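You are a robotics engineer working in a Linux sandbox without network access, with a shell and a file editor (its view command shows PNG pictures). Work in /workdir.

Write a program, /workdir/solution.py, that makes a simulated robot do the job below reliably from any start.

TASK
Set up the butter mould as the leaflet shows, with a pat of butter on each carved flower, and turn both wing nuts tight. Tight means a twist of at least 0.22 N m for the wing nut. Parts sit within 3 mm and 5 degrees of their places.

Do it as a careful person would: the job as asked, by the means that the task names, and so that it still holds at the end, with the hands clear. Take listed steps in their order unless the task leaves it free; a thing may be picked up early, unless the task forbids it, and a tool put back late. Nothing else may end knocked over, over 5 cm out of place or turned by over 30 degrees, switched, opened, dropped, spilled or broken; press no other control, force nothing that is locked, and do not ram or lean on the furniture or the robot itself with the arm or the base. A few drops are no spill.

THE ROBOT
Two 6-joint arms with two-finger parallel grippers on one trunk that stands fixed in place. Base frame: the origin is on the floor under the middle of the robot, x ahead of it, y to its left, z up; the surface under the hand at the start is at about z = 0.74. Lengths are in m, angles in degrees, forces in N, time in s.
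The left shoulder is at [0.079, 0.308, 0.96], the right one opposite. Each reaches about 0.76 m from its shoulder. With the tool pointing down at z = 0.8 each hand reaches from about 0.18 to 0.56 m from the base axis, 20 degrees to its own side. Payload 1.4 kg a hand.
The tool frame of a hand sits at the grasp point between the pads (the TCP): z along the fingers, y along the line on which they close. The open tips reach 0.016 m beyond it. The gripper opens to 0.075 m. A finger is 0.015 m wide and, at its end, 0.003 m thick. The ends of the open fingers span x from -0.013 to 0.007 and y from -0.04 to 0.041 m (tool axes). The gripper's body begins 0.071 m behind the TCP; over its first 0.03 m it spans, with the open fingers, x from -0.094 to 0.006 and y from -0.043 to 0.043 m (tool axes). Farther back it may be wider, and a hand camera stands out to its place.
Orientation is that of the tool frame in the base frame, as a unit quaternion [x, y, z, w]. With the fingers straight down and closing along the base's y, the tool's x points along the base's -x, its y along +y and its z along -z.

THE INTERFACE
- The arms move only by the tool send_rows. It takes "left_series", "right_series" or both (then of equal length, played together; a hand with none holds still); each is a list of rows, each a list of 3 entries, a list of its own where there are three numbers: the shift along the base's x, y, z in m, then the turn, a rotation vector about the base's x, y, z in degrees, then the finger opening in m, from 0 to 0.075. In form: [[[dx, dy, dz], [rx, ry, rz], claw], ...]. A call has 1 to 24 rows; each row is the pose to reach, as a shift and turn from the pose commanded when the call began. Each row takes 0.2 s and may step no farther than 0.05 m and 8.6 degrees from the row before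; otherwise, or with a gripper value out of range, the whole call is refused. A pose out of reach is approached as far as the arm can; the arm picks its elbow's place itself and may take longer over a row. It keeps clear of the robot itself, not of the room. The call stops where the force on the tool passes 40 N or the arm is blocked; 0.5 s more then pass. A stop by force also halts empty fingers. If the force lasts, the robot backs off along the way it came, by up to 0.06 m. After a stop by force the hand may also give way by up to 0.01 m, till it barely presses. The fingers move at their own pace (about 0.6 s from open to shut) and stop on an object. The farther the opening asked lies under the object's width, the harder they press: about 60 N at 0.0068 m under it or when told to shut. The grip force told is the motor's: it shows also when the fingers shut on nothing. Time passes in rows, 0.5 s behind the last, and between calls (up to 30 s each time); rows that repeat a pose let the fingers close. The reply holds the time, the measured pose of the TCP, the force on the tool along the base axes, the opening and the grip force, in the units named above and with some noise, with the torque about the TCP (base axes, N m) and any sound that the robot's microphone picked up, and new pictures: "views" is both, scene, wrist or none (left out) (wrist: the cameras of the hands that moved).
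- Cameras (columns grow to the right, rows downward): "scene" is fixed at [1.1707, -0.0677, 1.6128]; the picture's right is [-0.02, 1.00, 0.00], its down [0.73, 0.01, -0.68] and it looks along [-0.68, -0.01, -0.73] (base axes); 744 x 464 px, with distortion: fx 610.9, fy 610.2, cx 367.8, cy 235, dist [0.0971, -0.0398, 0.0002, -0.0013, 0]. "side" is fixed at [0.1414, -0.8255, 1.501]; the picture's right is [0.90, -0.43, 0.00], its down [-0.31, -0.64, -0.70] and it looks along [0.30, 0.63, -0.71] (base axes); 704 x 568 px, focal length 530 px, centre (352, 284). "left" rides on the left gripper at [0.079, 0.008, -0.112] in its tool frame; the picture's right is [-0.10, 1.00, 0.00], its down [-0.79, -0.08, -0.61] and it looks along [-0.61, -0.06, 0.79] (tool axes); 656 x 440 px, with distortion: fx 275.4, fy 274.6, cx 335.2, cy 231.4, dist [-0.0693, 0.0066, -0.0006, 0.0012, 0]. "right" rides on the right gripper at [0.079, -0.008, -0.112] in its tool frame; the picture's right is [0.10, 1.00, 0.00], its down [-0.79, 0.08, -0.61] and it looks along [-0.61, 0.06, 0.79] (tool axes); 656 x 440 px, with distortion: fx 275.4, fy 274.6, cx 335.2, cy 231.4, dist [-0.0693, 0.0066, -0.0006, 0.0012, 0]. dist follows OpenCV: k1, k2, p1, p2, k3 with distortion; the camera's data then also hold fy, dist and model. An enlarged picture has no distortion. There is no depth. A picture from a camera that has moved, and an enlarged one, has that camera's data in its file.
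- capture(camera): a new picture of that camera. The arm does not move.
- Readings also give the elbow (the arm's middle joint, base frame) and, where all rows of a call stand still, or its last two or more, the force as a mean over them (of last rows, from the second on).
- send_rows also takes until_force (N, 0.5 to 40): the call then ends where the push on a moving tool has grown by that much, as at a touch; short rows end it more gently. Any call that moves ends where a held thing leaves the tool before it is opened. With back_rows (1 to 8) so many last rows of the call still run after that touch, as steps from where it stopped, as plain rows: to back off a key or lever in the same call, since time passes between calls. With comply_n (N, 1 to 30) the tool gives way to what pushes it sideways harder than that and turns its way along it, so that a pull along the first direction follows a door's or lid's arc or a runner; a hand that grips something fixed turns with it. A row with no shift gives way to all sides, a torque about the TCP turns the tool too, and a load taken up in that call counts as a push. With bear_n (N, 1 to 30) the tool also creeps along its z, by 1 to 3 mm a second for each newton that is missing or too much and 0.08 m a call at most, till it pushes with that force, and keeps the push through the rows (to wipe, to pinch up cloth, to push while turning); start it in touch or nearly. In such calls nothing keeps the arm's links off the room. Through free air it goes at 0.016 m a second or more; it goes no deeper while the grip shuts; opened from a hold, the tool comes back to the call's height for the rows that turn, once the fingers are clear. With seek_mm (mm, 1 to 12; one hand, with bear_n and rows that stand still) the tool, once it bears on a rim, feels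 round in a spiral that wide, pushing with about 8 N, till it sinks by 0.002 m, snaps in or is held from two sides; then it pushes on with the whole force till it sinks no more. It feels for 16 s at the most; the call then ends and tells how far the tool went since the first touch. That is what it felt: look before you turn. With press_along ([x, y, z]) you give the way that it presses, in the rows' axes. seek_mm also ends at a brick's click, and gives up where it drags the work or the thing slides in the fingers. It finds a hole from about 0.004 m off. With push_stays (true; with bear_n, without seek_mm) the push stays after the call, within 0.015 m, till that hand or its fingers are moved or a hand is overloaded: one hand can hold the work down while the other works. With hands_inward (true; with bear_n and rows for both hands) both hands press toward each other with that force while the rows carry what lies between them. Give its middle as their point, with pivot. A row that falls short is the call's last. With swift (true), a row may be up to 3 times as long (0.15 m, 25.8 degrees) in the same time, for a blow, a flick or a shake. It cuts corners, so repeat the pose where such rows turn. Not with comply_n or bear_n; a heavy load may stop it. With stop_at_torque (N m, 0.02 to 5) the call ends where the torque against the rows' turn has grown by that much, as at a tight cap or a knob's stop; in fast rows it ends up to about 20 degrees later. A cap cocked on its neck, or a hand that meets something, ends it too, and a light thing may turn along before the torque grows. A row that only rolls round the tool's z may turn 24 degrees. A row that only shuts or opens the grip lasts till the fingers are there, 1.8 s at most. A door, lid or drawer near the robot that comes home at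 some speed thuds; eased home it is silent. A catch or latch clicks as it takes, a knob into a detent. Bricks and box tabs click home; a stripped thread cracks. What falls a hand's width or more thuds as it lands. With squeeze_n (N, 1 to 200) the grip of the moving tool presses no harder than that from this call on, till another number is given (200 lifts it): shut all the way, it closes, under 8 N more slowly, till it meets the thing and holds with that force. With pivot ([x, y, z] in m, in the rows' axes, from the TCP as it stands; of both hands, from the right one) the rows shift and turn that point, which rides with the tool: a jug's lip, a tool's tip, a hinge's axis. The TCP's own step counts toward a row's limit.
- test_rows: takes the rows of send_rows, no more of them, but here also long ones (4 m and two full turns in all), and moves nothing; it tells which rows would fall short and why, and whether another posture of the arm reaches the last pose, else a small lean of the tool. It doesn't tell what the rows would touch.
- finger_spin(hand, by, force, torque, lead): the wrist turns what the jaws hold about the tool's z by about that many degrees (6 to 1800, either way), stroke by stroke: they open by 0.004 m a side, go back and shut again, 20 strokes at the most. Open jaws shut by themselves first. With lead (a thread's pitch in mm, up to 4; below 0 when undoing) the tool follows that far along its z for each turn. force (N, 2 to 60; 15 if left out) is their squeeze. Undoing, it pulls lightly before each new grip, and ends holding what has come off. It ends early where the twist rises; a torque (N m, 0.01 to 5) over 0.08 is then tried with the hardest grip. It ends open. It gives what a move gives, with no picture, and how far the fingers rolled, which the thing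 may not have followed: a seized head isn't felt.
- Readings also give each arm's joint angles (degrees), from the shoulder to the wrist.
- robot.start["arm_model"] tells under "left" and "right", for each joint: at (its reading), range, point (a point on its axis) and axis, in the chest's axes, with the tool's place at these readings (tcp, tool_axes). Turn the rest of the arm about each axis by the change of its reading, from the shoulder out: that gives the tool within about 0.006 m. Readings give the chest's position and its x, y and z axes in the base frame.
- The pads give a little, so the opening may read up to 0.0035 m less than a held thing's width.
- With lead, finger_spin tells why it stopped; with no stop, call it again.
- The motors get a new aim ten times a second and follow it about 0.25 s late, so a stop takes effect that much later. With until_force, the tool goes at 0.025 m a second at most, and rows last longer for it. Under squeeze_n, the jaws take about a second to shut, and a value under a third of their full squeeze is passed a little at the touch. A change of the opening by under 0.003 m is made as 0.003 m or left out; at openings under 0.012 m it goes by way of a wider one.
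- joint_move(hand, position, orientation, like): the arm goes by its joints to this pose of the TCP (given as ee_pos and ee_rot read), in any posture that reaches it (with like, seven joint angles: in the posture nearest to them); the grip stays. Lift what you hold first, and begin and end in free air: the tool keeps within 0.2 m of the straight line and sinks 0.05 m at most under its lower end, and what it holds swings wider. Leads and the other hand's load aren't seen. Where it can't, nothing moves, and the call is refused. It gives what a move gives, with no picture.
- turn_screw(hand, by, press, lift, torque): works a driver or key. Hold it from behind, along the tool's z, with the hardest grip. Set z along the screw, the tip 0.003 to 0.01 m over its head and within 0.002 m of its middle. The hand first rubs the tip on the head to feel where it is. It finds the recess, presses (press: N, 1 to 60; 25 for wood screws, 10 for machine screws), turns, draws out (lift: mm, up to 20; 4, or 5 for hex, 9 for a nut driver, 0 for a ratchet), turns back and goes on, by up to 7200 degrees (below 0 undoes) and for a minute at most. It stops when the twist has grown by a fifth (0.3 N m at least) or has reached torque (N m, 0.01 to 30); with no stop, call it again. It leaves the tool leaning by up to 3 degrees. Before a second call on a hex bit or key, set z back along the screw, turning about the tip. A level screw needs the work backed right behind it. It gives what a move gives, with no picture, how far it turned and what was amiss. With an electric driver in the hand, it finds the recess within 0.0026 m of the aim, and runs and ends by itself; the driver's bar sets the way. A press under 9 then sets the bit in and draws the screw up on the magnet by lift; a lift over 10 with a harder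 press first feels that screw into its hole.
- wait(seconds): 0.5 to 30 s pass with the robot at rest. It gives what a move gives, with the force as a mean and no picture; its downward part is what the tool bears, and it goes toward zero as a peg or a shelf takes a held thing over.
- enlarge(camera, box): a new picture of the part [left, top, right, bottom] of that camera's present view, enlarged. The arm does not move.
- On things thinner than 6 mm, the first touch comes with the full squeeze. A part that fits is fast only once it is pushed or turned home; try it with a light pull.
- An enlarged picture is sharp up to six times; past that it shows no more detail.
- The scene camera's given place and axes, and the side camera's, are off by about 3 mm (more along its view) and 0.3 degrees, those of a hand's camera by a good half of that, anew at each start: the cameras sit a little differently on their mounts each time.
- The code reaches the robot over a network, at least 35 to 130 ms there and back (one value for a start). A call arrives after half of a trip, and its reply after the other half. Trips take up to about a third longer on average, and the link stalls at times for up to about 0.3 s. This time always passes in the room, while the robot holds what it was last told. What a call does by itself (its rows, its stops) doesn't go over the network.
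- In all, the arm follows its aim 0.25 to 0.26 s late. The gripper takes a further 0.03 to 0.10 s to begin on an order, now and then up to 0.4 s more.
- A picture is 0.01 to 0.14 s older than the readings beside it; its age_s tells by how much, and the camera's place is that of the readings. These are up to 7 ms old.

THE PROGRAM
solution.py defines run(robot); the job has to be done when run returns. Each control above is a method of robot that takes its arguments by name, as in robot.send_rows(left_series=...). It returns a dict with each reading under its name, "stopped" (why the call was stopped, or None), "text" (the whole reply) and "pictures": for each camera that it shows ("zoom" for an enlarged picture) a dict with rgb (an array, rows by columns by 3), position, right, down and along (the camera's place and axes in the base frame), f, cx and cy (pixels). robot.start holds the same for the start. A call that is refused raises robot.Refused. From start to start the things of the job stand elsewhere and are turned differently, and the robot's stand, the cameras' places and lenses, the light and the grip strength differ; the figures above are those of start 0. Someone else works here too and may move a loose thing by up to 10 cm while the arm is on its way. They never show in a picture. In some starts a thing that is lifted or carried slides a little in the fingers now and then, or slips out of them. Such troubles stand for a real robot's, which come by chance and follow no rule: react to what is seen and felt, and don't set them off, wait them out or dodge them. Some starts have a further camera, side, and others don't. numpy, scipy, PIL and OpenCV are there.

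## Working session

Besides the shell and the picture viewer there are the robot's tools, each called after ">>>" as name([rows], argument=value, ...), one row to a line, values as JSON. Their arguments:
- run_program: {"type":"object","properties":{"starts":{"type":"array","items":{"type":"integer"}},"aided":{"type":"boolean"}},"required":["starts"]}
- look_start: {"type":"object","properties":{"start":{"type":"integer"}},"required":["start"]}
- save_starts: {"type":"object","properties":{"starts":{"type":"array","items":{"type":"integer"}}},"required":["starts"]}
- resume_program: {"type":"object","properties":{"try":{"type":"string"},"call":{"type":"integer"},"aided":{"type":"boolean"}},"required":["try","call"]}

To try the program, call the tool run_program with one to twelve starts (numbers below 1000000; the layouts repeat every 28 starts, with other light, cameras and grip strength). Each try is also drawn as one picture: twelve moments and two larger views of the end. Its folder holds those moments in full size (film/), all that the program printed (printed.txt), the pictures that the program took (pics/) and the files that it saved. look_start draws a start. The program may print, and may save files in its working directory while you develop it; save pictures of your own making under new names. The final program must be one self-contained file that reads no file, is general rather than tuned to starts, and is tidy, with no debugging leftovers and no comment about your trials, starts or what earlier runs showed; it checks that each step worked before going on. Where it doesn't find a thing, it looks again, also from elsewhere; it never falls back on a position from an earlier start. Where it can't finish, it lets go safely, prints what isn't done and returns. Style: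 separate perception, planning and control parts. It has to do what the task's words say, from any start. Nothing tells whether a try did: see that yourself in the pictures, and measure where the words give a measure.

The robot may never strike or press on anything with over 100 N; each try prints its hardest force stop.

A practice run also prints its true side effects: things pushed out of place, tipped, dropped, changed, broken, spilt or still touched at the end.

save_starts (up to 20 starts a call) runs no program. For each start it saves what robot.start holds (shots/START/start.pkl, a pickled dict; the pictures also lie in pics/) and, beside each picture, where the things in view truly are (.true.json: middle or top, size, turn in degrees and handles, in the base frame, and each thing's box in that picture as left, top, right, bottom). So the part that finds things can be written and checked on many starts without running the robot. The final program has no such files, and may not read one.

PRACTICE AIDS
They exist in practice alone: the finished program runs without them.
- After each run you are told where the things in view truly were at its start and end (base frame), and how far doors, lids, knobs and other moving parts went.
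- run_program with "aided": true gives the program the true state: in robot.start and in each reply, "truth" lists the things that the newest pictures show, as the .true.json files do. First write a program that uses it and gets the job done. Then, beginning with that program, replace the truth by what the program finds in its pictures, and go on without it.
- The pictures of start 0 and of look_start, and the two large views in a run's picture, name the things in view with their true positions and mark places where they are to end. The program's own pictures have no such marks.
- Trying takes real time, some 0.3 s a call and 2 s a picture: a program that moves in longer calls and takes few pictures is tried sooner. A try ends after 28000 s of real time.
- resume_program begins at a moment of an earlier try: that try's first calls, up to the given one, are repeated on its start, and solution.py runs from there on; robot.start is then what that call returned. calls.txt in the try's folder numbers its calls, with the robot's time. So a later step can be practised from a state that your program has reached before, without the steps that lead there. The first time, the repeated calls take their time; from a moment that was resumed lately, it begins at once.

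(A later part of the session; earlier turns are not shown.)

```bash
cd /workdir && sed -n 1,300p src/skills.py
```

```text
from control import *


class Stuck(Exception):
    """The job cannot be finished."""


class Seat:
    """A part's place in the base's frame. It is let go `drop` above it and may first touch at the `entries` above it."""

    def __init__(self, kind, x, y, z, turn=0, entries=(), drop=0):
        self.kind, self.pose = kind, pose(rot_z(turn * DEG), np.array([x, y, z]) * MM)
        self.entries, self.drop = np.array(entries) * MM, drop * MM
        self.thing, self.hand, self.done = None, None, False

    def poses(self):
        return [self.pose @ pose(rot_z(a * DEG)) for a in range(0, 360, 30 if self.kind == "wing nut" else 180)]


def leaflet_steps():
    return [[Seat("carved plate", x, 0, 24, entries=[5]) for x in (-39, 39)],
            [Seat("long side", 0, y, 18, entries=[18, 6]) for y in (-29, 29)],
            [Seat("cross board", x, 0, 24, 90, entries=[50, 22]) for x in (0, -78, 78)],
            [Seat("butter pat", x, 0, 36, entries=[38], drop=23) for x in (-39, 39)],
            [Seat("pressing block", x, 0, 64, entries=[10]) for x in (-39, 39)],
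            [Seat("press bar", 0, 0, 97, entries=[23])],
            [Seat("wing nut", x, 0, 118, entries=[2]) for x in (-118, 118)]]


NUT_DOWN, PITCH, TIGHT = 0.111, 1.25 * MM, 0.48
BOSS_GRASP = pinch(0, 0, 3.5 * MM, 0, 0)


def squeeze_for(move):
    if move.thing.kind == "wing nut":
        return 10 if move.width > 0.03 else 25
    return 4 if move.thing.kind == "butter pat" else 200


def resting_doubt(thing, place, shift_mm, turn_deg):
    """The covariance of a thing that rests on the table or on other things; a lying nut may also roll onto a wing."""
    cov = spread((shift_mm, shift_mm, 0.2), (0.2, 0.2, turn_deg)) + is_perched(thing.kind, place) * spread(3, 4)
    return cov + (thing.kind == "wing nut" and rest_of(thing.kind, place) == 1) * spread(0, (0, 0, 12), place[:3, :3])


class Worker:
    """The handling skills."""

    def __init__(self, link, world, planner):
        self.link, self.world, self.planner = link, world, planner
        self.arms = {hand: Arm(link, world, name) for name, hand in world.hands.items()}
        self.finder, self.base = Finder(world), None

    def note(self, *words):
        pass

    def way(self, arm, goal, opening):
        up, middle, over = self.planner.path(arm.hand, goal, arm.opening if opening is None else opening)
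        rise = arm.straight(up, 0.025) if norm(pose_gap(arm.hand.tool, up)[0]) > 2 * MM else []
        return rise + [middle, over] + arm.straight(goal, 0.02, over)

    def travel(self, arm, goal, opening=None, look=True):
        arm.go(self.way(arm, goal, opening), opening, look=look)

    def park(self, needed=None):
        """Takes the arms home, both at once if both are out, unless only the needed one is."""
        homes = {arm: mirrored(hand, *HOME) for hand, arm in self.arms.items()}
        out = [arm for arm, home in homes.items() if norm(pose_gap(arm.hand.tool, home)[0]) > 0.05]
        if len(out) == 2:
            go_together({arm: self.way(arm, homes[arm], None) for arm in out})
        elif out and out[0] is not needed:
            self.travel(out[0], homes[out[0]], look=False)

    def call_on(self, hand):
        """The arm of this hand, with the other one out of its way."""
        self.park(self.arms[hand])
        return self.arms[hand]

    def look_from(self, hand, tool):
        """The arm of this hand, with a picture from this pose or as near to it as it gets."""
        arm = self.call_on(hand)
        try:
            self.travel(arm, tool, OPEN)
        except FellShort:
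            arm.rest()
        return arm

    def survey(self):
        """Finds the parts and maps the table: from across it, from high above, and if need be from nearer by."""
        for hand, arm in self.arms.items():
            arm.go([mirrored(hand, *HOME)], OPEN)
        self.finder.take_in(View(self.link.capture(camera="scene")["pictures"]["scene"]), self.world.cameras["scene"])
        for rows in (HIGH_LOOKOUTS, LOW_LOOKOUTS):
            for hand, tool in self.planner.lookouts(rows):
                self.finder.take_in(View(self.look_from(hand, tool).picture), hand)
            self.finder.settle()
            missing = [looks.shape.name for looks in self.finder.missing() if looks.shape.name != "leaflet"]
            if not missing:
                self.finder.add_holders()
            self.planner.floor = self.finder.floor()
            if not missing:
                self.base = self.world.of_kind("base")[0]
                return
        raise Stuck("not found: " + ", ".join(missing))

    def search_views(self, point):
        """Pictures of the place round the point, then of the whole table, each with its camera and how far to look."""
        view = self.glance(point + box_dots((-0.12, 0.12), (-0.12, 0.12), (0, 0), 1))
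        if view:
            yield view, self.world.cameras["scene"], 0.15
        for views, reach in ((self.planner.vantages(point), 0.15), (self.planner.lookouts(LOW_LOOKOUTS + HIGH_LOOKOUTS), 1.5)):
            for hand, tool in views:
                arm = self.look_from(hand, tool)
                arm.look()
                yield arm.view, hand, reach

    def find_again(self, thing):
        """Looks for a lost thing till one picture shows it clearly or two agree."""
        earlier = []
        for view, camera, reach in self.search_views(thing.centre):
            sighting = self.finder.spot(view, thing, reach)
            self.note("spot", view, thing, sighting)
            if sighting and sighting.quality > 0.5:
                if sighting.quality > 0.78 or any(norm(s.centre - sighting.centre) < 8 * MM for s in earlier):
                    self.world.relocate(thing, sighting.pose, resting_doubt(thing, sighting.pose, 3, 4), camera)
                    return
                earlier.append(sighting)
        raise Stuck("a %s cannot be found" % thing.kind)

    def watch(self, arm, *things):
        """Looks from the hand, and once more with less trust in the model if one of these things does not fit."""
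        state = self.world.state()
        arm.look()
        self.note("look", arm, things)
        doubtful = [t for t in things if not t.fits()]
        if doubtful:
            self.world.restore(state)
            arm.rest()
            self.world.slacken(arm.hand, 9)
            for t in doubtful:
                if t.holder:
                    self.world.loosen(t, spread((5, 0.5, 5), (2, 12, 2)))
                else:
                    self.world.loosen(t, spread(3, 4) if t.base else resting_doubt(t, t.pose, 8, 8))
            state = self.world.state()
            arm.look()
            self.note("look", arm, things)
            for t in things:
                if not t.fits(0.4 if t.holder or t.base or t is self.base else 0.62):
                    self.world.restore(state)
                    t.lost = not t.holder and not t.base
                    raise Trouble("the %s is not where it should be" % t.kind)
        for t in self.planner.loose():
            if t.seen[1] > 40 and not t.holder:
                t.strikes = (t.strikes + 1) * (t.seen[0] < 0.4)

    def glance(self, points, *things):
        """Fits the model to an enlarged picture of these points from the scene camera, if it shows them, and returns it."""
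        camera = self.world.cameras["scene"]
        box = camera.box_round(points)
        if not box:
            return None
        view = View(self.link.enlarge(camera="scene", box=box)["pictures"]["zoom"])
        self.world.observe(view, camera)
        self.note("glance", view, things)
        return view

    def steer(self, arm, target, tolerance, tries=3):
        """Corrects by the readings till the tool is at the pose."""
        for _ in range(tries):
            if norm(pose_gap(arm.hand.tool, target)[0]) < tolerance:
                break
            arm.go([target], pace=0.3)

    def pick(self, arm, move):
        thing, hand = move.thing, arm.hand

        def tool(height):
            return raised(stance(thing) @ move.tool, height)

        thing.tried_grasps.append((hand, move.tool))
        over = apply(thing.pose, thing.shape.corners)[:, 2].max() - apply(tool(0), CLOUD.hull)[:, 2].min()
        self.travel(arm, tool(over + 0.04), move.opening)
        self.watch(arm, thing)
        arm.go(arm.straight(tool(over + 0.005)), look=True)
        self.watch(arm, thing)
        touching = thing.kind == "wing nut" and rest_of(thing.kind, thing.pose) > 0
        arm.go(arm.straight(tool(3 * MM * touching), 0.006), look=True)
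        self.watch(arm, thing)
        self.steer(arm, tool(3 * MM * touching), 1.5 * MM)
        if touching:
            arm.go(arm.straight(tool(-1.5 * MM), 0.003), free=False)
        self.note("grasp", arm, tool(0))
        miss, ahead = pose_gap(hand.tool, tool(0))[0], -unit(np.cross(UP, hand.tool[:3, 1]))
        short = np.clip(miss @ ahead, 0, 0.02 * (hand.joints[2] < CREEPS_BELOW))
        if norm(miss - ahead * short) > 8 * MM:
            raise Trouble("the hand does not get to the " + thing.kind)
        thing.lost, thing.guesses = True, [thing.pose]
        arm.grip(0, squeeze_n=squeeze_for(move))
        self.note("width", hand.width / MM, move.width / MM)
        if abs(hand.width - move.width + 1 * MM) > (12 if move.rough else 3.5) * MM:
            raise Trouble("the grip on the %s failed" % thing.kind)
        planned, grip = inv(move.tool), inv(hand.tool) @ thing.pose
        d, turn = pose_gap(planned, grip)
        grip, cov = moved(planned, d * [1, 0, 1], turn * [0, 1, 0]), spread((0.8, 0.2, 0.8), (0.4, 1.5, 0.25))
        if move.rough:
            grip, cov = between(planned, inv(hand.tool) @ thing.pose, 0.5), spread(3, (3, 3, 12), planned[:3, :3] @ thing.pose[:3, :3].T)
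        elif thing.kind == "butter pat":
            across = np.abs(move.tool[:2, 1])
            thing.shape = make_butter(squeezed=1 - across * (1 - (hand.width + 0.2 * MM) / move.width))
        elif thing.kind == "pressing block" or (thing.kind == "wing nut" and not touching):
            grip = moved(grip, turn=planned[:3, 2] * (turn @ planned[:3, 2]))
            cov = cov + spread(0, (0, 0, 3), planned[:3, :3])
        elif thing.kind == "wing nut":
            grip = inv(hand.tool) @ thing.pose
            grip = moved(grip, -apply(grip, UP * WING_TIP) * [0, 1, 0])
            about_tips = carried(np.eye(3), -grip[:3, 2] * WING_TIP)
            cov = about_tips @ spread((1, 0.3, 1), (4, 7, 4)) @ about_tips.T
        self.world.take(thing, hand, grip, cov)
        arm.go(arm.straight(raised(hand.tool, 0.03), 0.01), look=True)
        self.watch(arm, thing)

    def let_go(self, arm, move, opening):
        self.world.put(move.thing, move.thing.pose, spread(1.5, 2), arm.hand)
        arm.grip(opening, 2)

    def put_down(self, arm, move):
        thing = move.thing

        def tool(height):
            planned = move.place @ (move.tool if move.rough or thing.kind == "wing nut" else inv(thing.grip))
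            lowest = apply(planned @ thing.grip, thing.shape.corners)[:, 2].min()
            return raised(planned, TABLE + height - lowest)

        self.travel(arm, tool(0.02))
        arm.look()
        arm.go(arm.straight(tool(-1.5 * MM), 0.005), free=False)
        self.note("tilt", math.degrees(math.acos(thing.pose[2, 2])))
        if apply(thing.pose, thing.shape.corners)[:, 2].min() > TABLE + 5 * MM:
            self.planner.floor.shun(move.place[:3, 3])
            move.tries += 1
            raise Trouble("the %s does not get down to the table" % thing.kind)
        self.let_go(arm, move, move.opening)
        rest = at_rest(thing.kind, thing.pose)
        self.world.put(thing, rest, resting_doubt(thing, rest, 2.5, 5), arm.hand)
        thing.guesses = []
        back = -unit(arm.hand.tool[:3, 2] * [1, 1, 0]) * 0.02 * (move.opening < move.width + 7 * MM)
        clear = moved(arm.hand.tool, back + UP * 4 * MM)
        arm.go(arm.straight(clear, 0.007) + arm.straight(raised(clear, 0.046), start=clear), look=True)
        self.watch(arm, thing)

    def swing(self, arm, move, droop):
        """Lets the bar turn to this slope in a light grip on one end, with its other end on the table."""
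        bar, level = move.thing, move.place @ move.tool
        ahead, length = -unit(np.cross(UP, level[:3, 1])), bar.shape.size[0] / 2 - RAKE_HOLD[0]
        way = [moved(level, length * (ahead * (1 - math.cos(a)) + UP * math.sin(a))) for a in np.linspace(move.droop, droop, 12)]
        self.travel(arm, raised(way[0], 0.005), look=False)
        arm.grip(0, 3, squeeze_n=2)
        move.droop = droop
        arm.go(way, free=False)
        arm.grip(0, 3, squeeze_n=200)
        self.world.take(bar, arm.hand, about(PAD, rot_y(droop)) @ inv(move.tool), spread((2, 0.2, 2), (0.4, 3, 0.4)))
        arm.go(arm.straight(raised(arm.hand.tool, 0.02)), look=True)
        self.watch(arm, bar)

    def rake(self, arm, move):
        """Draws a far part nearer with the end of the bar, which is then to go back to where it lay."""
        bar, (thing, pull) = move.thing, move.rakes
        start = moved(move.place @ move.tool @ about(PAD, rot_y(DROOP)) @ inv(move.tool), -thing.pose[:3, 3])
        move.rakes, move.goal, move.place = None, None, bar.guesses[0]
        thing.rakes += 1

        def tool(height, part=0.0):
            return moved(start, thing.pose[:3, 3] + UP * height + pull * part) @ inv(bar.grip)

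        self.swing(arm, move, DROOP)
        self.travel(arm, tool(0.04))
        self.watch(arm, bar, thing)
        arm.go(arm.straight(tool(0.01)), look=True)
        self.watch(arm, bar, thing)
        self.glance(apply(thing.pose, thing.shape.corners), bar, thing)
        self.note("grasp", arm, tool(0.01))
        low, end = -5 * MM, 1 + 0.02 / norm(pull)
        way = arm.straight(tool(low), 0.005) + arm.straight(tool(low, end), 0.008, tool(low))
        arm.go(way + arm.straight(tool(0.04, end - 0.1), 0.012, way[-1]), free=False)
        there = moved(thing.pose, pull * 0.9)
        self.world.put(thing, there, resting_doubt(thing, there, 15, 15))
        thing.lost, thing.guesses, thing.tried_grasps = True, [there], []

    def deliver(self, move):
        """Takes the part in the hand to its seat or to its place on the table."""
        arm = self.call_on(move.hand)
        move.tries += 1
        if move.rakes:
            self.rake(arm, move)
        if move.droop:
            self.swing(arm, move, 0)
        if not move.goal:
            self.put_down(arm, move)
        elif move.thing.kind == "wing nut":
```

```bash
cd /workdir && sed -n 300,580p src/skills.py
```

```text
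        elif move.thing.kind == "wing nut":
            self.start_nut(arm, move)
        else:
            self.insert(arm, move)

    def withdraw(self, arm):
        """Lifts a hand that is down among the things; an empty one opens a little first."""
        if arm.hand.tool[2, 3] < TABLE + 0.17:
            if not arm.hand.load:
                arm.go([arm.hand.tool], min(arm.hand.width + 0.012, OPEN), free=False)
            with contextlib.suppress(FellShort):
                arm.go(arm.straight(raised(arm.hand.tool, 0.04), 0.008))

    def misfit(self, thing, place):
        """How far the part's lower corners are from over their places, and how high the highest is above its place."""
        corners = np.array([(x, y, 0) for x in (-0.5, 0.5) for y in (-0.5, 0.5)]) * thing.shape.size
        gaps = apply(inv(place) @ thing.pose, corners) - corners
        return np.abs(gaps[:, :2]).max(), gaps[:, 2].max()

    def hover(self, arm, thing, local, height, tolerance):
        """Brings the held part over its seat, and corrects it by eye."""
        for _ in range(3):
            arm.go(arm.straight(self.base.pose @ raised(local, height) @ inv(thing.grip), 0.008), look=True)
            self.watch(arm, thing, self.base)
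            if self.misfit(thing, self.base.pose @ local)[0] < tolerance:
                break
        self.note("align", thing, self.base.pose @ local)

    def peck(self, arm, thing, local, entry, depth):
        """Lowers the part past an entry. Where it lands on the rim, the picture shows how to aim the next try."""
        offset, limit, rng = np.zeros(3), np.array([4 * MM, 4 * MM, 2 * DEG]), np.random.default_rng(0)

        def tool(height):
            return self.base.pose @ local @ pose(rot_z(offset[2]), (*offset[:2], height)) @ inv(thing.grip)

        for attempt in range(12):
            above = tool(entry + 4 * MM)
            arm.go([above] * 3 + arm.straight(tool(depth), 0.0025, above), pace=0.3, free=False, look=True)
            self.world.jolt(thing)
            self.watch(arm, thing, self.base)
            if attempt % 3 == 1 or thing.kind == "butter pat":
                self.glance(apply(thing.pose, thing.shape.corners), thing, self.base)
            self.note("down", thing, self.base.pose @ local, entry, depth, arm.hand.force, offset)
            if self.misfit(thing, self.base.pose @ local)[1] < entry - 2.5 * MM:
                return offset
            at = inv(self.base.pose @ local) @ thing.pose
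            scatter = rng.normal(size=3) * [0.6 * MM, 0.6 * MM, 0.5 * MM / thing.shape.size[0]] * (attempt > 2)
            offset = np.clip(offset - 0.7 * np.array([*at[:2, 3], yaw_of(at)]) + scatter, -limit, limit)
        raise Trouble("the %s does not go in" % thing.kind)

    def sweep_in(self, arm, thing, local):
        """Drags a long side's lower corner across the groove till it drops in, then lowers the other end."""
        out, end = np.sign(local[1, 3] * local[1, 1]), np.sign(apply(inv(thing.grip), PAD)[0])
        corner = np.array([end * 98, out * 5, 0]) * MM

        def play(step, *keys):
            """Each key: the corner's shift toward its end, outward and up (mm), and how far the other end is raised."""
            path = [arm.hand.tool]
            for x, y, z, pitch in keys:
                at = pose(rot_y(end * pitch * DEG), corner + np.array([end * x, out * y, z]) * MM) @ shift(*-corner)
                path += arm.straight(self.base.pose @ local @ at @ inv(thing.grip), step * MM, path[-1])
            arm.go(path[1:], free=z > 20, look=True)
            self.world.jolt(thing)
            self.watch(arm, thing, self.base)
            self.note("down", thing, self.base.pose @ local, 0, z * MM, arm.hand.force, np.zeros(3))
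            return apply(inv(self.base.pose @ local) @ thing.pose, corner)[2]

        for attempt in range(4):
            play(8, (-6, 3.5 + attempt, 23, 2))
            low = play(1.5, (-6, 3.5 + attempt, 9, 2), (-6, 1, 0, 2), (-6, -7, 0, 2), (-6, 5, 0, 2), (-6, 0, 0, 2))
            for reach in (8, 9, 10):
                if 2.5 * MM < low < 12 * MM:
                    low = play(2, (-6, -reach, 0, 2), (-6, reach, 0, 2), (-6, -reach, 0, 2), (-6, 0, 0, 2))
            for _ in range(2 * (low < 3.5 * MM)):
                play(3, (-4, 0, 1, 2), (7, 0, 1, 2), (7, 0, 0, 0), (6, 0, -2, -1), (0, 0, -3, 0))
                if self.misfit(thing, self.base.pose @ local)[1] < 3 * MM:
                    return
        raise Trouble("the long side does not go in")

    def insert(self, arm, move):
        thing, (seat, local) = move.thing, move.goal
        thing.guesses.append(self.base.pose @ local)
        self.travel(arm, self.base.pose @ raised(local, seat.entries[0] + 0.022) @ inv(thing.grip))
        self.watch(arm, thing, self.base)
        self.hover(arm, thing, local, seat.entries[0] + 0.009, 4 * MM)
        self.glance(apply(thing.pose, thing.shape.corners), thing, self.base)
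        if thing.kind == "long side":
            self.sweep_in(arm, thing, local)
        else:
            self.hover(arm, thing, local, seat.entries[0] + 0.004, 1.5 * MM)
            for entry in seat.entries:
                offset = self.peck(arm, thing, local, entry, max(entry - 7 * MM, -3 * MM))
            end = pose(rot_z(offset[2] / 2), (*offset[:2] / 2, seat.drop or -3 * MM))
            arm.go(arm.straight(self.base.pose @ local @ end @ inv(thing.grip), 0.005), free=False, look=True)
            self.world.jolt(thing)
            self.watch(arm, thing, self.base)
            self.note("down", thing, self.base.pose @ local, 0, 0, arm.hand.force, offset)
        if self.misfit(thing, self.base.pose @ local)[1] > seat.drop + 0.012:
            raise Trouble("the %s does not go down" % thing.kind)
        self.let_go(arm, move, move.width + (0.02 if seat.drop else 0.007))
        place, tilts = self.base.pose @ local, np.minimum(1.5, 2 * MM / thing.shape.size[[1, 0, 0]] / DEG)
        self.world.put(thing, place, spread((1, 1, 1.5), tilts, place[:3, :3]), self.base)
        arm.go(arm.straight(raised(arm.hand.tool, 0.05), 0.01), look=True)
        self.watch(arm, thing, self.base)
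        self.note("placed", thing, self.base.pose @ local)
        if not self.settle_in(thing, seat):
            self.glance(apply(thing.pose, thing.shape.corners), thing, self.base)
            if not self.settle_in(thing, seat):
                raise Trouble("the %s does not sit right" % thing.kind)

    def settle_in(self, thing, seat):
        """Takes the part as built in if it sits in the seat. Returns whether it does."""
        sideways, high = min(self.misfit(thing, self.base.pose @ local) for local in seat.poses())
        if sideways < 3.5 * MM and high < (8 if seat.drop else 3.5) * MM:
            thing.base, seat.thing, seat.done = self.base, thing, True
        return seat.done

    def on_stud(self, seat, yaw, height):
        return pose(rot_z(yaw), apply(self.base.pose, [*seat.pose[:2, 3], height]))

    def stroke_ends(self, hand, seat, grasp):
        """The nut's turn with the wrist wound back, and at the end of a stroke, which leaves room for tightening."""
        ends = []
        for roll in (-102 * DEG, 78 * DEG):
            yaw = math.atan2(*(self.on_stud(seat, 0, 0)[:3, 3] - hand.kin.foot)[1::-1]) - roll
            yaw -= math.atan2(-grasp[0, 1], grasp[1, 1])
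            for _ in range(4):
                yaw += wrap(hand.joints_for(self.on_stud(seat, yaw, NUT_DOWN) @ grasp)[5] - roll)
            ends.append(yaw)
        return ends

    def turn(self, arm, seat, grasp, start, end, height, **options):
        yaws = np.linspace(start, end, int(abs(end - start) / (7.9 * DEG)) + 2)[1:]
        return arm.go([self.on_stud(seat, yaw, height) @ grasp for yaw in yaws], **options)

    def start_nut(self, arm, move):
        """Sets the nut on its stud and gives it a first turn, till a light pull no longer lifts it."""
        thing, seat, hand = move.thing, move.goal[0], arm.hand
        rest = seat.pose[2, 3]
        for attempt in range(4):
            first, last = self.stroke_ends(hand, seat, inv(thing.grip))
            local = inv(self.base.pose) @ self.on_stud(seat, first, rest)
            self.travel(arm, self.base.pose @ raised(local, 0.022) @ inv(thing.grip))
            self.watch(arm, thing, self.base)
            self.hover(arm, thing, local, 0.009, 2 * MM)
            self.glance(apply(thing.pose, thing.shape.corners), thing, self.base)
            self.hover(arm, thing, local, 0.005, 0.8 * MM)
            arm.go(arm.straight(self.base.pose @ raised(local, -0.004) @ inv(thing.grip), 0.002), free=False)
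            self.turn(arm, seat, inv(thing.grip), first, last, rest - 0.004, free=False, stop_at_torque=0.15)
            low = hand.tool
            arm.go(arm.straight(raised(low, 0.009), 0.003), free=False)
            self.note("pull", (hand.tool[2, 3] - low[2, 3]) / MM, hand.force)
            if hand.tool[2, 3] - low[2, 3] < 0.004:
                arm.go([low], free=False)
                there = self.on_stud(seat, yaw_of(thing.pose), rest)
                self.world.put(thing, there, spread((0.3, 0.3, 1), (0.5, 0.5, 8)), self.base)
                thing.base, seat.thing, seat.hand = self.base, thing, hand
                arm.grip(OPEN, 2)
                return
        raise Trouble("the wing nut does not take the thread")

    def find_wings(self, arm, thing):
        """Looks at a nut on its stud, whichever way its wings point."""
        def agreement(where):
            others = [t for t in self.world.known if t is not thing]
            share, count = support(arm.view, Body(thing.shape, where), others, arm.hand.bodies())
            return (share - 0.5) * count

        self.watch(arm, self.base)
        best = max((moved(thing.pose, turn=UP * a * DEG) for a in range(-90, 90, 6)), key=agreement)
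        if agreement(best) > agreement(thing.pose) + 2:
            self.world.put(thing, best, spread((0.3, 0.3, 0.8), (0.3, 0.3, 4)), self.base)
            self.world.observe(arm.view, arm.hand, [thing], rough=False)

    def screw_down(self, seat):
        """Turns a nut down its stud, half a turn at a time, and then tight."""
        thing, hand, arm = seat.thing, seat.hand, self.call_on(seat.hand)
        first, last = self.stroke_ends(hand, seat, BOSS_GRASP)

        def height():
            return float(np.clip((inv(self.base.pose) @ thing.pose)[2, 3], NUT_DOWN, seat.pose[2, 3]))

        def wound_back():
            return first + 11 * DEG - (first + 11 * DEG - yaw_of(thing.pose)) % math.pi

        def turned():
            return (first + last) / 2 + wrap(yaw_of(hand.tool @ inv(BOSS_GRASP)) - (first + last) / 2)

        if norm(apply(hand.tool, PAD) - thing.centre) > 0.008:
            self.travel(arm, self.on_stud(seat, wound_back(), height() + 0.03) @ BOSS_GRASP, OPEN)
            self.find_wings(arm, thing)
            arm.go(arm.straight(self.on_stud(seat, wound_back(), height()) @ BOSS_GRASP, 0.008))
        stops = 0
        for stroke in range(22):
            for _ in range(3):
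                self.turn(arm, seat, BOSS_GRASP, turned(), wound_back(), height(), look=True)
                self.find_wings(arm, thing)
                if abs(wrap(wound_back() - turned(), math.pi)) < 12 * DEG:
                    break
            arm.grip(0, squeeze_n=30)
            start, stopped = turned(), False
            if abs(hand.width - 17 * MM) < 4 * MM:
                stopped = self.turn(arm, seat, BOSS_GRASP, start, last, height() - 1.5 * MM, free=False, stop_at_torque=0.13)
            stops = (stops + 1) * stopped
            self.note("stroke", thing, seat, height() / MM, hand.width / MM, stopped, hand.torque[2])
            seat.done = stopped and height() < NUT_DOWN + (1 + min(stops, 2) * 1.5) * MM and self.tighten(arm, seat, turned())
            arm.grip(OPEN)
            gone = turned() - start
            there = self.on_stud(seat, yaw_of(thing.pose) + gone, max(height() + PITCH * gone / (2 * math.pi), NUT_DOWN))
            self.world.put(thing, there, spread((0.3, 0.3, 0.6), (0.3, 0.3, 12)), self.base)
            if seat.done:
                arm.go(arm.straight(raised(hand.tool, 0.04), 0.01))
                return
        raise Trouble("the wing nut does not come tight")

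    def tighten(self, arm, seat, yaw):
        """Turns on in small steps till the wrist shows the twist, with a margin for its friction."""
        arm.grip(0, 2, squeeze_n=200)
        for step in range(1, 12):
            arm.go([self.on_stud(seat, yaw - step * 3 * DEG, NUT_DOWN) @ BOSS_GRASP] * 2, free=False)
            self.note("twist", arm.hand.torque[2])
            if arm.hand.torque[2] > TIGHT or arm.hand.joints[5] > 110 * DEG:
                break
        tight = arm.hand.torque[2] > TIGHT
        arm.go([arm.hand.tool], free=False)
        return tight

    def move_base(self, site):
        """Takes the base by both studs to its site."""
        def plan():
            way = self.planner.carry_base(base, site)
            if not way:
                raise Trouble("the base cannot be taken by both studs")
            return way

        base = self.base
        self.park()
        for attempt in range(2):
            go_together({self.arms[hand]: self.way(self.arms[hand], raised(start, 0.075), 0.045)
                         for hand, (start, _) in plan()[0].items()}, 0.045, views="wrist")
            for arm in self.arms.values():
                self.watch(arm, base)
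            tools, site, lift = plan()
            if all(norm(pose_gap(hand.tool, ends[0])[1]) < 0.3 for hand, ends in tools.items()):
                break
        arms = {self.arms[hand]: ends for hand, ends in tools.items()}
        go_together({arm: arm.straight(raised(start, 0.06)) + arm.straight(start, start=raised(start, 0.06))
                     for arm, (start, _) in arms.items()})
        for arm, (start, _) in arms.items():
            self.steer(arm, start, 1.5 * MM)
            arm.grip(0, squeeze_n=30)
            self.note("width", arm.hand.width / MM, 16)
            if abs(arm.hand.width - 15.5 * MM) > 3 * MM:
                raise Trouble("the grip on a stud failed")
        first = base.pose
        studs = {arm: apply(inv(first), apply(ends[0], PAD)) for arm, ends in arms.items()}
        count = int(max(norm(pose_gap(*ends)[0]) for ends in arms.values()) / 0.012) + 2

        def tool(arm, part, height):
            m = between(*arms[arm], part)
            return moved(m, apply(between(first, site, part), studs[arm]) - apply(m, PAD) + UP * height)

        rises = np.linspace(0, lift, int(lift / 0.01) + 2)[1:]
        way = [(0, h) for h in rises] + [(p, lift) for p in np.linspace(0, 1, count)[1:]] + [(1, lift - h) for h in rises]
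        go_together({arm: [tool(arm, *at) for at in way] for arm in arms})
        a, b = sorted(arms, key=lambda arm: studs[arm][0])
        pads = [apply(arm.hand.tool, PAD) for arm in (a, b)]
        where = pose(rot_z(math.atan2(*(pads[1] - pads[0])[1::-1])), (*np.mean(pads, 0)[:2], TABLE))
        self.note("base", where, site, lift)
        self.world.put(base, where, spread((3, 3, 0.2), (0.1, 0.1, 1.5)))
        for arm in arms:
            arm.grip(0.045, 2)
        go_together({arm: arm.straight(raised(arm.hand.tool, 0.08)) for arm in arms}, views="wrist")
        for arm in arms:
            self.watch(arm, base)
```

```bash
cd /workdir && cat src/finding.py
```

```text
from scipy.optimize import linprog
from world import *



def tipped(kind, rot):
    return pose(rot, -UP * (SHAPES[kind].corners @ rot[2]).min())


# A wing nut rests standing, lying on its boss, or nodding on the boss's rim and the tops of its wings.
LYING = pose(rot_x(math.pi / 2), UP * 9 * MM)
NODDING = pose(rot_x(123.2 * DEG), UP * 14.1 * MM)
ON_SIDE, ON_END, UPSIDE_DOWN = rot_x(math.pi / 2), rot_y(-math.pi / 2), rot_x(math.pi)
RESTS = {kind: np.array([np.eye(4), *others]) for kind, others in {
    **dict.fromkeys(SHAPES, []),
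    "wing nut": [LYING, NODDING],
    "long side": [tipped("long side", ON_SIDE)],
    "cross board": [tipped("cross board", ON_SIDE)],
    "butter pat": [tipped("butter pat", ON_SIDE), tipped("butter pat", ON_END)],
    "carved plate": [tipped("carved plate", ON_END), tipped("carved plate", UPSIDE_DOWN)]}.items()}
HALF_TURN = pose(rot_z(math.pi))


def rest_of(kind, place):
    """Which of its rests a part at this pose is nearest to; 0 is upright."""
    up = place[..., 2, :3]
    return np.argmax(np.where([True, True, False], np.abs(up), up) @ RESTS[kind][:, 2, :3].T, -1)


def at_rest(kind, place):
    """The pose in which a part that is let go about there rests on the table; a lying nut is taken as level."""
    rest = RESTS[kind][rest_of(kind, place)]
    turn = (place if place[2, :2] @ rest[2, :2] >= 0 else place @ HALF_TURN)[:3, :3] @ rest[:3, :3].T
    return pose(rot_z(math.atan2(turn[1, 0] - turn[0, 1], turn[0, 0] + turn[1, 1])), (*place[:2, 3], TABLE)) @ rest


def is_perched(kind, place):
    """Whether a part at this pose lies on something other than the table, its stand or its slate."""
    rest = at_rest(kind, place)
    return place[2, 3] > rest[2, 3] + 0.011 or (kind != "wing nut" and norm(place[2, :3] - rest[2, :3]) > 3 * DEG)


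# Ranges of warmth, hue and brightness, all as logarithms and relative to the mat.
TONES = {"mat": ((-0.2, 0.05), (-0.1, 0.1), (-0.45, 0.25)),
         "slate": ((-0.35, 0.04), (-0.15, 0.05), (-1.3, -0.35)),
         "green": ((-0.4, 0.2), (0.35, 9), (-2.5, -0.2)),
         "brown": ((0.15, 0.62), (-0.2, -0.02), (-2, -0.1)),
         "orange": ((0.5, 1.1), (-0.12, 0.01), (-1.5, 0.2)),
         "tan": ((0.42, 0.9), (0.025, 0.12), (-1.5, 0.5)),
         "cream": ((0.22, 0.65), (0.04, 0.2), (-0.7, 0.9)),
         "yellow": ((0.28, 0.95), (0.2, 0.45), (-1, 0.9)),
         "brass": ((0.3, 1.4), (0.13, 0.35), (-1.6, 0.7)),
         "glint": ((0.14, 0.6), (-0.05, 0.3), (0.2, 2)),
         "paper": ((0.13, 0.75), (-0.15, 0.12), (-1.2, 1.2))}
TONE_SOFTNESS = (0.07, 0.05, 0.2)
LEVELS = np.arange(0, 0.12, 0.016)
WORK_AREA = np.array([(0.12, -0.66), (0.95, 0.76)])


class Floor:
    """The table seen from above, in cells: where a part may be put down, and how high unknown things stand."""

    CELL, CORNER, SIZE = 2 * MM, np.array([-0.1, -0.9]), (550, 900)

    def __init__(self):
        self.usable = np.zeros(self.SIZE, bool)
        self.heights = self.heights_of([BEAM])

    @classmethod
    def cells(cls, pts):
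        at = np.rint((np.asarray(pts)[..., :2] - cls.CORNER) / cls.CELL).astype(int)
        return np.clip(at[..., 0], 0, cls.SIZE[0] - 1), np.clip(at[..., 1], 0, cls.SIZE[1] - 1)

    @classmethod
    def heights_of(cls, bodies):
        heights = np.full(cls.SIZE, TABLE, np.float32)
        for pts in sorted((apply(b.pose, c) for b in bodies for _, c in b.shape.solids), key=lambda c: c[:, 2].max()):
            cls.paint(heights, pts, max(pts[:, 2].max(), TABLE))
        return heights

    def shun(self, point):
        i, j = self.cells(point)
        self.usable[max(i - 8, 0):i + 8, max(j - 8, 0):j + 8] = False

    @classmethod
    def paint(cls, image, pts, value):
        cv2.fillConvexPoly(image, cv2.convexHull(np.column_stack(cls.cells(pts)[::-1]).astype(np.int32)), float(value))


def disc(radius):
    return cv2.getStructuringElement(cv2.MORPH_ELLIPSE, (2 * round(radius) + 1,) * 2)


def table_grid(low, high, cell):
    return np.mgrid[low[0]:high[0]:cell, low[1]:high[1]:cell].transpose(1, 2, 0)


class Picture:
    """A view read for its colours. `covers` are the parts of the robot that may be in it."""

    def __init__(self, view, covers):
        self.view, self.covers, self.tones = view, covers, {}
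        logs = np.log(view.smooth + 8) @ np.float32([[1, -0.5, 1 / 3], [0, 1, 1 / 3], [-1, -0.5, 1 / 3]])
        samples = logs[1::3, 1::3]
        self.table = view.on_level(np.mgrid[1:view.height:3, 1:view.width:3][::-1].transpose(1, 2, 0), TABLE)
        self.covered = hidden(view.pose[:3, 3], self.table, covers, 2 * MM).reshape(samples.shape[:2])
        useful = (np.abs(self.table[:, :2] - [0.5, 0]) < [0.3, 0.6]).all(1) & ~self.covered.ravel()
        samples = samples.reshape(-1, 3)[useful if useful.sum() > 200 else slice(None)]
        rank = samples @ [1, 0, -0.2] + np.abs(samples[:, 1] - np.median(samples[:, 1]))
        self.features = logs - np.median(samples[rank <= np.percentile(rank, 25)], axis=0)
        self.features[..., 1] /= np.maximum(self.features[..., 0], 0.3)
        self.features[..., 0] += self.features[..., 2] / 4

    def likeness(self, names):
        """For each pixel, from 0 to 1, how well it matches one of these tones."""
        for name in set(names) - set(self.tones):
            low, high = np.float32(TONES[name]).T
            beyond = np.maximum(low - self.features, self.features - high) / np.float32(TONE_SOFTNESS)
            self.tones[name] = np.clip(1 - beyond.max(2), 0, 1)
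        return np.max([self.tones[name] for name in names], axis=0)

    def open_pixels(self, bodies):
        """1 where neither the robot nor one of these bodies stands before the table."""
        covered = hidden(self.view.pose[:3, 3], self.table, bodies, 2 * MM).reshape(self.covered.shape) | self.covered
        return cv2.resize(1 - covered.astype(np.float32), (self.view.width, self.view.height))

    def lay_out(self, image, grid, height):
        """The image's values over each cell of the grid at this height; 0 out of view."""
        pixel, depth, flat = self.view.project(np.dstack([grid, np.full(grid.shape[:2], TABLE + height)]))
        pixel[(depth < 0.02) | (np.abs(flat) > 1.7).any(-1)] = -9
        return cv2.remap(image, pixel.astype(np.float32), None, cv2.INTER_LINEAR)


class Sighting:
    """A pose of a thing, how well a picture agrees with it (0 to 1), and the share of its outline that is in view."""

    def __init__(self, looks, where, quality, share):
        self.looks, self.pose, self.quality, self.share = looks, where, quality, share
        self.centre = apply(where, UP * looks.shape.size[2] / 2)
        self.weight = (quality - 0.35) * share


class Looks:
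    """How a thing that rests in a certain way is recognised: by its tones at some heights (mm) and by its edges."""

    def __init__(self, shape, layers, turns, rest=np.eye(4), period=math.pi, cell=3):
        self.shape, self.cell, self.yaws = shape, cell * MM, np.arange(turns) * period / turns
        self.layers = [(height * MM, tones.split()) for height, tones in layers]
        self.tones = sorted({tone for _, tones in self.layers for tone in tones})
        self.rest = shift(*-apply(rest, UP * shape.size[2] / 2)[:2], 0) @ rest

    def place(self, xy, yaw):
        return pose(rot_z(yaw), (*xy, TABLE)) @ self.rest

    @functools.cache
    def stencils(self, yaw):
        """The thing's cross-sections at the layers' heights, and a ring round them, as weights about its middle."""
        where = self.place((0, 0), yaw)
        half = (np.ceil(np.abs(apply(where, self.shape.corners)[:, :2]).max(0) / self.cell) + 5) * self.cell
        grid, cuts = table_grid(-half, half + self.cell / 2, self.cell), []
        for height, _ in self.layers:
            pts = apply(inv(where), np.dstack([grid, np.full(grid.shape[:2], TABLE + height)]))
            cuts.append(np.float32(np.any([(pts @ planes[:, :3].T + planes[:, 3] < self.cell / 4).all(2)
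                                           for planes, _ in self.shape.solids], axis=0)))
        ring = cv2.dilate(np.max(cuts, axis=0), disc(4)) - cv2.dilate(np.max(cuts, axis=0), disc(1))
        return [cut / cut.sum() / len(cuts) for cut in cuts] + [-ring / ring.sum()]

    def places(self, picture, free, area=WORK_AREA, level=0.0):
        """The best few poses, this high over the table, at which the thing's tones fill its shape and stop round it."""
        grid = table_grid(*area, self.cell)
        laid = [picture.lay_out((picture.likeness(tones) - 0.5) * free, grid, level + height) for height, tones in self.layers]
        laid.append(np.min(laid, axis=0))
        scores = [sum(cv2.filter2D(layer, -1, stencil, borderType=0) for layer, stencil in zip(laid, self.stencils(yaw)))
                  for yaw in self.yaws]
        best, turn, found = np.max(scores, axis=0), np.argmax(scores, axis=0), []
        while len(found) < 3 and best.max() > 0.42:
            at = np.unravel_index(np.argmax(best), best.shape)
            found.append(moved(self.place(grid[at], self.yaws[turn[at]]), UP * level))
            best[np.linalg.norm(grid - grid[at], axis=2) < 0.02 + self.shape.size[:2].min() / 3] = 0
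        return found

    def find(self, picture, known):
        """Sightings on the bare table, best first."""
        found = [self.refine(picture, where, known) for where in self.places(picture, picture.open_pixels(known))]
        return sorted(found, key=lambda s: -s.weight)

    def settled(self, where, heights):
        """The pose in which the thing, lowered there, lies on what stands under it."""
        corners = apply(self.rest, self.shape.corners)
        low, high = corners.min(0)[:2] + 3 * MM, corners.max(0)[:2] - 3 * MM
        under = np.stack(np.meshgrid(*np.linspace(low, high, 15).T, 0), -1).reshape(-1, 3)
        under = apply(where @ inv(self.rest), under)
        middle = under.mean(0)
        planes = np.column_stack([(under - middle)[:, :2], np.ones(len(under))])
        a, b, z = linprog([0, 0, 1], -planes, -heights[Floor.cells(under)], bounds=[(-0.8, 0.8)] * 2 + [(0, None)]).x
        return shift(0, 0, z - middle[2]) @ about(middle, exp_rot([math.atan(b), -math.atan(a), 0])) @ where

    def refine(self, picture, where, known, perched=False):
        """The sighting near this pose whose edges fit best."""
        view, body = picture.view, Body(self.shape, where)
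        mover, size = Mover(body, apply(where, UP * self.shape.size[2] / 2)), norm(self.shape.size[:2]) / MM
        cov = spread((2.5 + size / 50, 2.5 + size / 50, 0.3), (0.2, 0.2, min(700 / size, 8))) + perched * spread(4, 8)
        if len(visible_edges(view, body, known, picture.covers, 3.0)["pixel"]) < 10:
            return Sighting(self, where, 0.0, 0.0)
        for tries in [1500, 1500] if perched else [400]:
            search([view], [body], mover, cov, known, picture.covers, tries)
        fit([view], [body], [mover], cov * 3, known, picture.covers, blurs=(1.6, 1.0), spacing=3.0)
        return self.judge(picture, body, known)

    def judge(self, picture, body, known):
        """Whether there are edges on its outline, its tones within and the mat without."""
        view, eye = picture.view, picture.view.pose[:3, 3]
        e, whole = visible_edges(view, body, known, picture.covers, 3.0), edge_points(view, body, 3.0)
        pixel, normal = e["pixel"][e["rim"]], e["normal"][e["rim"]]
        if len(pixel) < 6:
            return Sighting(self, body.pose, 0.0, 0.0)
        alone = whole["rim"] & ~hidden(eye, apply(body.pose, whole["local"] + whole["lift"]), [body])
        outside = pixel + normal * 3.5
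        bare = ~hidden(eye, view.on_level(outside, TABLE), [body, *known, *picture.covers])
        inner = view.colours(pixel - normal * 2.5, picture.likeness(self.tones)).mean()
        outer = (view.colours(outside, picture.likeness(["mat", "slate"]))[bare].sum() + 2) / (bare.sum() + 2)
        on_edges = support(view, body, known, picture.covers)[0]
        return Sighting(self, body.pose, on_edges * min(inner / 0.9, 1) * (0.3 + 0.7 * outer), len(pixel) / alone.sum())


WANTED = [(Looks(SHAPES["base"], [(3, "brown"), (22, "brown")], 24, cell=4), 1),
          (Looks(FULL_RACK, [(4, "green tan"), (25, "tan"), (48, "tan")], 60, period=2 * math.pi, cell=4), 1),
          (Looks(SHAPES["leaflet"], [(1, "paper"), (70, "paper"), (150, "paper")], 48, period=2 * math.pi, cell=8), 1),
          (Looks(SHAPES["press bar"], [(2, "brown"), (12, "brown")], 45, cell=4), 1),
          (Looks(SHAPES["butter pat"], [(10, "yellow"), (34, "yellow")], 12, shift(0, 0, 8 * MM)), 2),
          (Looks(SHAPES["pressing block"], [(1, "orange"), (9, "orange")], 12), 2),
          (Looks(SHAPES["carved plate"], [(1, "cream tan"), (11, "cream tan")], 12), 2),
          (Looks(SHAPES["wing nut"], [(7.5, "brass glint"), (10.5, "brass glint")], 18, LYING, 2 * math.pi, 2.5), 2)]
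STRAYS = [Looks(SHAPES[kind], [(height, tones) for height in heights], turns, rest, period * math.pi, cell)
          for kind, tones, cell, ways in (
              ("press bar", "brown", 4, [(np.eye(4), (2, 12), 45, 1)]),
              ("pressing block", "orange", 3, [(np.eye(4), (1, 9), 12, 1)]),
              ("carved plate", "cream tan", 3, zip(RESTS["carved plate"], [(1, 11), (2, 60)], [12, 18], [1, 1])),
              ("butter pat", "yellow", 3, zip(RESTS["butter pat"], [(2, 26), (2, 42), (2, 62)], [12] * 3, [1] * 3)),
              ("long side", "cream tan", 3, zip(RESTS["long side"], [(3, 45), (1, 9)], [45, 90], [1, 2])),
              ("cross board", "cream tan", 3, zip(RESTS["cross board"], [(3, 45), (1, 9)], [30, 48], [1, 2])),
              ("wing nut", "brass glint", 2.5, [(np.eye(4), (4, 11), 12, 1), (LYING, (7.5, 10.5), 18, 2), (NODDING, (6, 12), 18, 2),
                                                *((LYING @ pose(rot_z(a * DEG)), (6, 12), 18, 2) for a in (-20, 20))]))
          for rest, heights, turns, period in ways]


class Finder:
    """Fills the world with the things that the pictures show."""

    def __init__(self, world):
        self.world, self.pictures, self.sightings, self.found = world, [], [], {}

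    def read(self, view):
        return Picture(view, [BEAM] + [b for hand in self.world.hands.values() for b in hand.bodies()])

    def missing(self):
        return [looks for looks, count in WANTED if len(self.world.of_kind(looks.shape.name)) < count]

    def is_new(self, sighting):
        """Whether the place of the sighting is not taken by a known thing."""
        def inside(point, body):
            return (np.abs(apply(inv(body.pose), point) - UP * body.shape.size[2] / 2) < body.shape.size / 2 + 8 * MM).all()

        body = Body(sighting.looks.shape, sighting.pose)
        return not any(inside(sighting.centre, t) or inside(t.centre, body) for t in self.world.known
                       if t.kind not in ("board stand", "slate"))

    def adopt(self, sighting, shift_mm):
        thing = Thing(sighting.looks.shape, sighting.pose)
        loose = thing.kind in ("base", "butter pat")
        self.found[thing] = sighting.looks
        return self.world.add(thing, spread((shift_mm, shift_mm, 1.5 if loose else 0.2), (0.3, 0.6 if loose else 0.3, 5)))

    def recognise(self, view, camera):
        """Finds known things in a view whose camera may be well off, and corrects the camera by them."""
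        view.pose = camera.pose
        picture, pairs, found = self.read(view), [], []
        for looks in {looks for t, looks in self.found.items() if view.inside(view.project(t.centre)[0], -20)}:
            for s in looks.find(picture, []):
                twin = min(self.world.of_kind(looks.shape.name), key=lambda t: norm(t.centre - s.centre))
                if s.quality > 0.55 and s.share > 0.8:
                    pairs.append((norm(twin.centre - s.centre) - 0.1 * s.quality, twin, view.project(s.centre)[0]))
        for _, twin, pixel in sorted(pairs, key=lambda row: row[0]):
            if twin not in found and self.world.sight(view, camera, twin, pixel):
                found.append(twin)
        return found

    def take_in(self, view, camera):
        """Fits what is known to the view and adds what it shows beyond doubt."""
        known = self.recognise(view, camera)
        self.world.observe(view, camera, known if len(known) < 3 else None)
        picture = self.read(view)
        for looks in self.missing():
            for sighting in looks.find(picture, self.world.things):
                if sighting.quality > 0.72 and sighting.share > 0.8 and looks in self.missing() and self.is_new(sighting):
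                    self.world.observe(view, camera, [self.adopt(sighting, 25)], rough=False)
                elif sighting.quality > 0.35:
                    self.sightings.append(sighting)
        self.pictures.append(picture)

    def evidence(self, looks, where, known):
        """The weight of all pictures for a thing at this pose, and the pose that fits them together."""
        sightings = [looks.refine(picture, where, known) for picture in self.pictures]
        agreeing = [p for p, s in zip(self.pictures, sightings) if s.weight > 0.05]
        body = Body(looks.shape, max(sightings, key=lambda s: s.weight).pose)
        fit([p.view for p in agreeing], [body], [Mover(body, body.pose[:3, 3])], spread((5, 5, 0.3), (0.2, 0.2, 5)), known)
        return sum(max(s.weight, s.weight / 3) for s in sightings), body.pose

    def settle(self):
        """Drops the things that the pictures taken together do not bear out, and adds those that they do."""
        for thing, looks in list(self.found.items()):
            if self.evidence(looks, thing.pose, [t for t in self.world.things if t is not thing])[0] < 0.3:
                self.world.things.remove(thing)
                del self.found[thing]
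        for looks in self.missing():
            weighed = []
            for s in sorted((s for s in self.sightings if s.looks is looks and self.is_new(s)), key=lambda s: -s.weight)[:8]:
                weighed.append((*self.evidence(looks, s.pose, self.world.things), s))
            for weight, where, s in sorted(weighed, key=lambda row: -row[0]):
                if weight > 0.3 and looks in self.missing() and self.is_new(s):
                    self.adopt(Sighting(looks, where, s.quality, s.share), 4)

    def spot(self, view, thing, reach):
        """The best sighting of a lost thing within this reach of where it was, on the table or on other things, or None."""
        area = np.clip(thing.centre[:2] + np.outer([-1, 1], [1, 1]) * (reach + norm(thing.shape.size[:2]) / 2), *WORK_AREA)
        picture, known = self.read(view), self.world.known
        ways = [looks for looks in STRAYS if looks.shape.name == thing.kind]
        if not ways:
            parts = [(t.shape, inv(thing.pose) @ t.pose) for t in self.world.things if thing in (t, t.base)]
            tones = "brown cream tan yellow orange" if parts[1:] else "brown"
            ways = [Looks(joined(thing.kind, thing.shape.size, parts), [(3, tones), (22, tones)], 48, period=2 * math.pi, cell=4)]
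        kin = {looks.shape.name for looks in STRAYS if looks.tones == ways[0].tones} | {"leaflet"}
        free = picture.open_pixels([t for t in known if t.kind in kin])
        heights = cv2.erode(Floor.heights_of(t for t in known if t.kind != "leaflet" and not t.holder), disc(1))
        sightings = [ways[0].refine(picture, where, known) for where in thing.guesses + [thing.pose] * (thing.kind == "base")]
        for looks, level in itertools.product(ways, LEVELS if reach < 0.5 and thing.kind != "base" else [0]):
            for where in looks.places(picture, free, area, level):
                lying = looks.settled(where, heights)
                if abs(apply(lying, UP * thing.shape.size[2] / 2)[2] - apply(where, UP * thing.shape.size[2] / 2)[2]) < 0.012:
                    sightings.append(looks.refine(picture, lying, known, is_perched(thing.kind, lying)))
        sightings = [s for s in sightings if s.share > 0.5 and all(norm(s.centre - t.centre) > 8 * MM for t in known)]
        return max(sightings, key=lambda s: s.quality, default=None)

    def add_holders(self):
        """Tells the boards from their stand, and puts the slate under the butter."""
        world = self.world
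        for full in world.of_kind(FULL_RACK.name):
            world.things.remove(full)
            for kind, place in [("board stand", np.eye(4))] + RACK_SLOTS:
                thing = world.add(Thing(SHAPES[kind], full.pose @ place), np.zeros((6, 6)))
                world.put(thing, thing.pose, spread((1.5, 0.5, 0.2), (0.5, 0.2, 0.5), thing.pose[:3, :3]), full)
        a, b = (t.pose[:3, 3] for t in world.of_kind("butter pat"))
        if norm(a - b) < 0.1:
            where = pose(rot_z(math.atan2(*(a - b)[1::-1])), (*(a + b)[:2] / 2, TABLE))
            world.add(Thing(SHAPES["slate"], where), spread((3, 3, 0.2), (0.2, 0.2, 2)))

    def floor(self):
        """Maps the bare mat, and carves out of the rest how high it may stand."""
        floor, things = Floor(), self.world.things
        grid = table_grid(Floor.CORNER, Floor.CORNER + (np.array(Floor.SIZE) - 0.5) * Floor.CELL, Floor.CELL)
        mats = [cv2.erode(p.likeness(["mat"]) * p.open_pixels([]), None) for p in self.pictures]
        bare = np.max([p.lay_out(mat, grid, 0) for p, mat in zip(self.pictures, mats)], axis=0) > 0.6
        other = sum(p.lay_out((1 - p.likeness(["mat", "slate"])) * p.open_pixels(things), grid, 0) for p in self.pictures)
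        known = np.zeros(Floor.SIZE, np.uint8)
        for t in things:
            Floor.paint(known, apply(t.pose, t.shape.corners), 1)
        known = cv2.dilate(known, disc(5))
        count, labels = cv2.connectedComponents(cv2.morphologyEx(np.uint8(bare), cv2.MORPH_OPEN, disc(3)))
        mat = np.uint8(np.isin(labels, labels[(cv2.dilate(known, disc(3)) > 0) & (labels > 0)]))
        table = np.zeros(Floor.SIZE, np.uint8)
        Floor.paint(table, grid[mat > 0], 1)
        standing = cv2.morphologyEx(np.uint8(~bare & (other > 1.5)) & table & (1 - known), cv2.MORPH_OPEN, disc(4)) > 0
        floor.usable = (cv2.morphologyEx(mat | known, cv2.MORPH_CLOSE, disc(8)) & table > 0) & ~standing
        for height in np.arange(0.01, 0.3, 0.015):
            floor.heights[standing] = np.maximum(floor.heights[standing], TABLE + height)
            cells = grid[standing]
            cells = np.resize(cells, (len(cells) // 500 + 1, 500, 2))
            clear = np.max([p.lay_out(mat, cells, height) for p, mat in zip(self.pictures, mats)], axis=0) > 0.6
            standing[standing] = ~clear.ravel()[:standing.sum()]
        return floor
```

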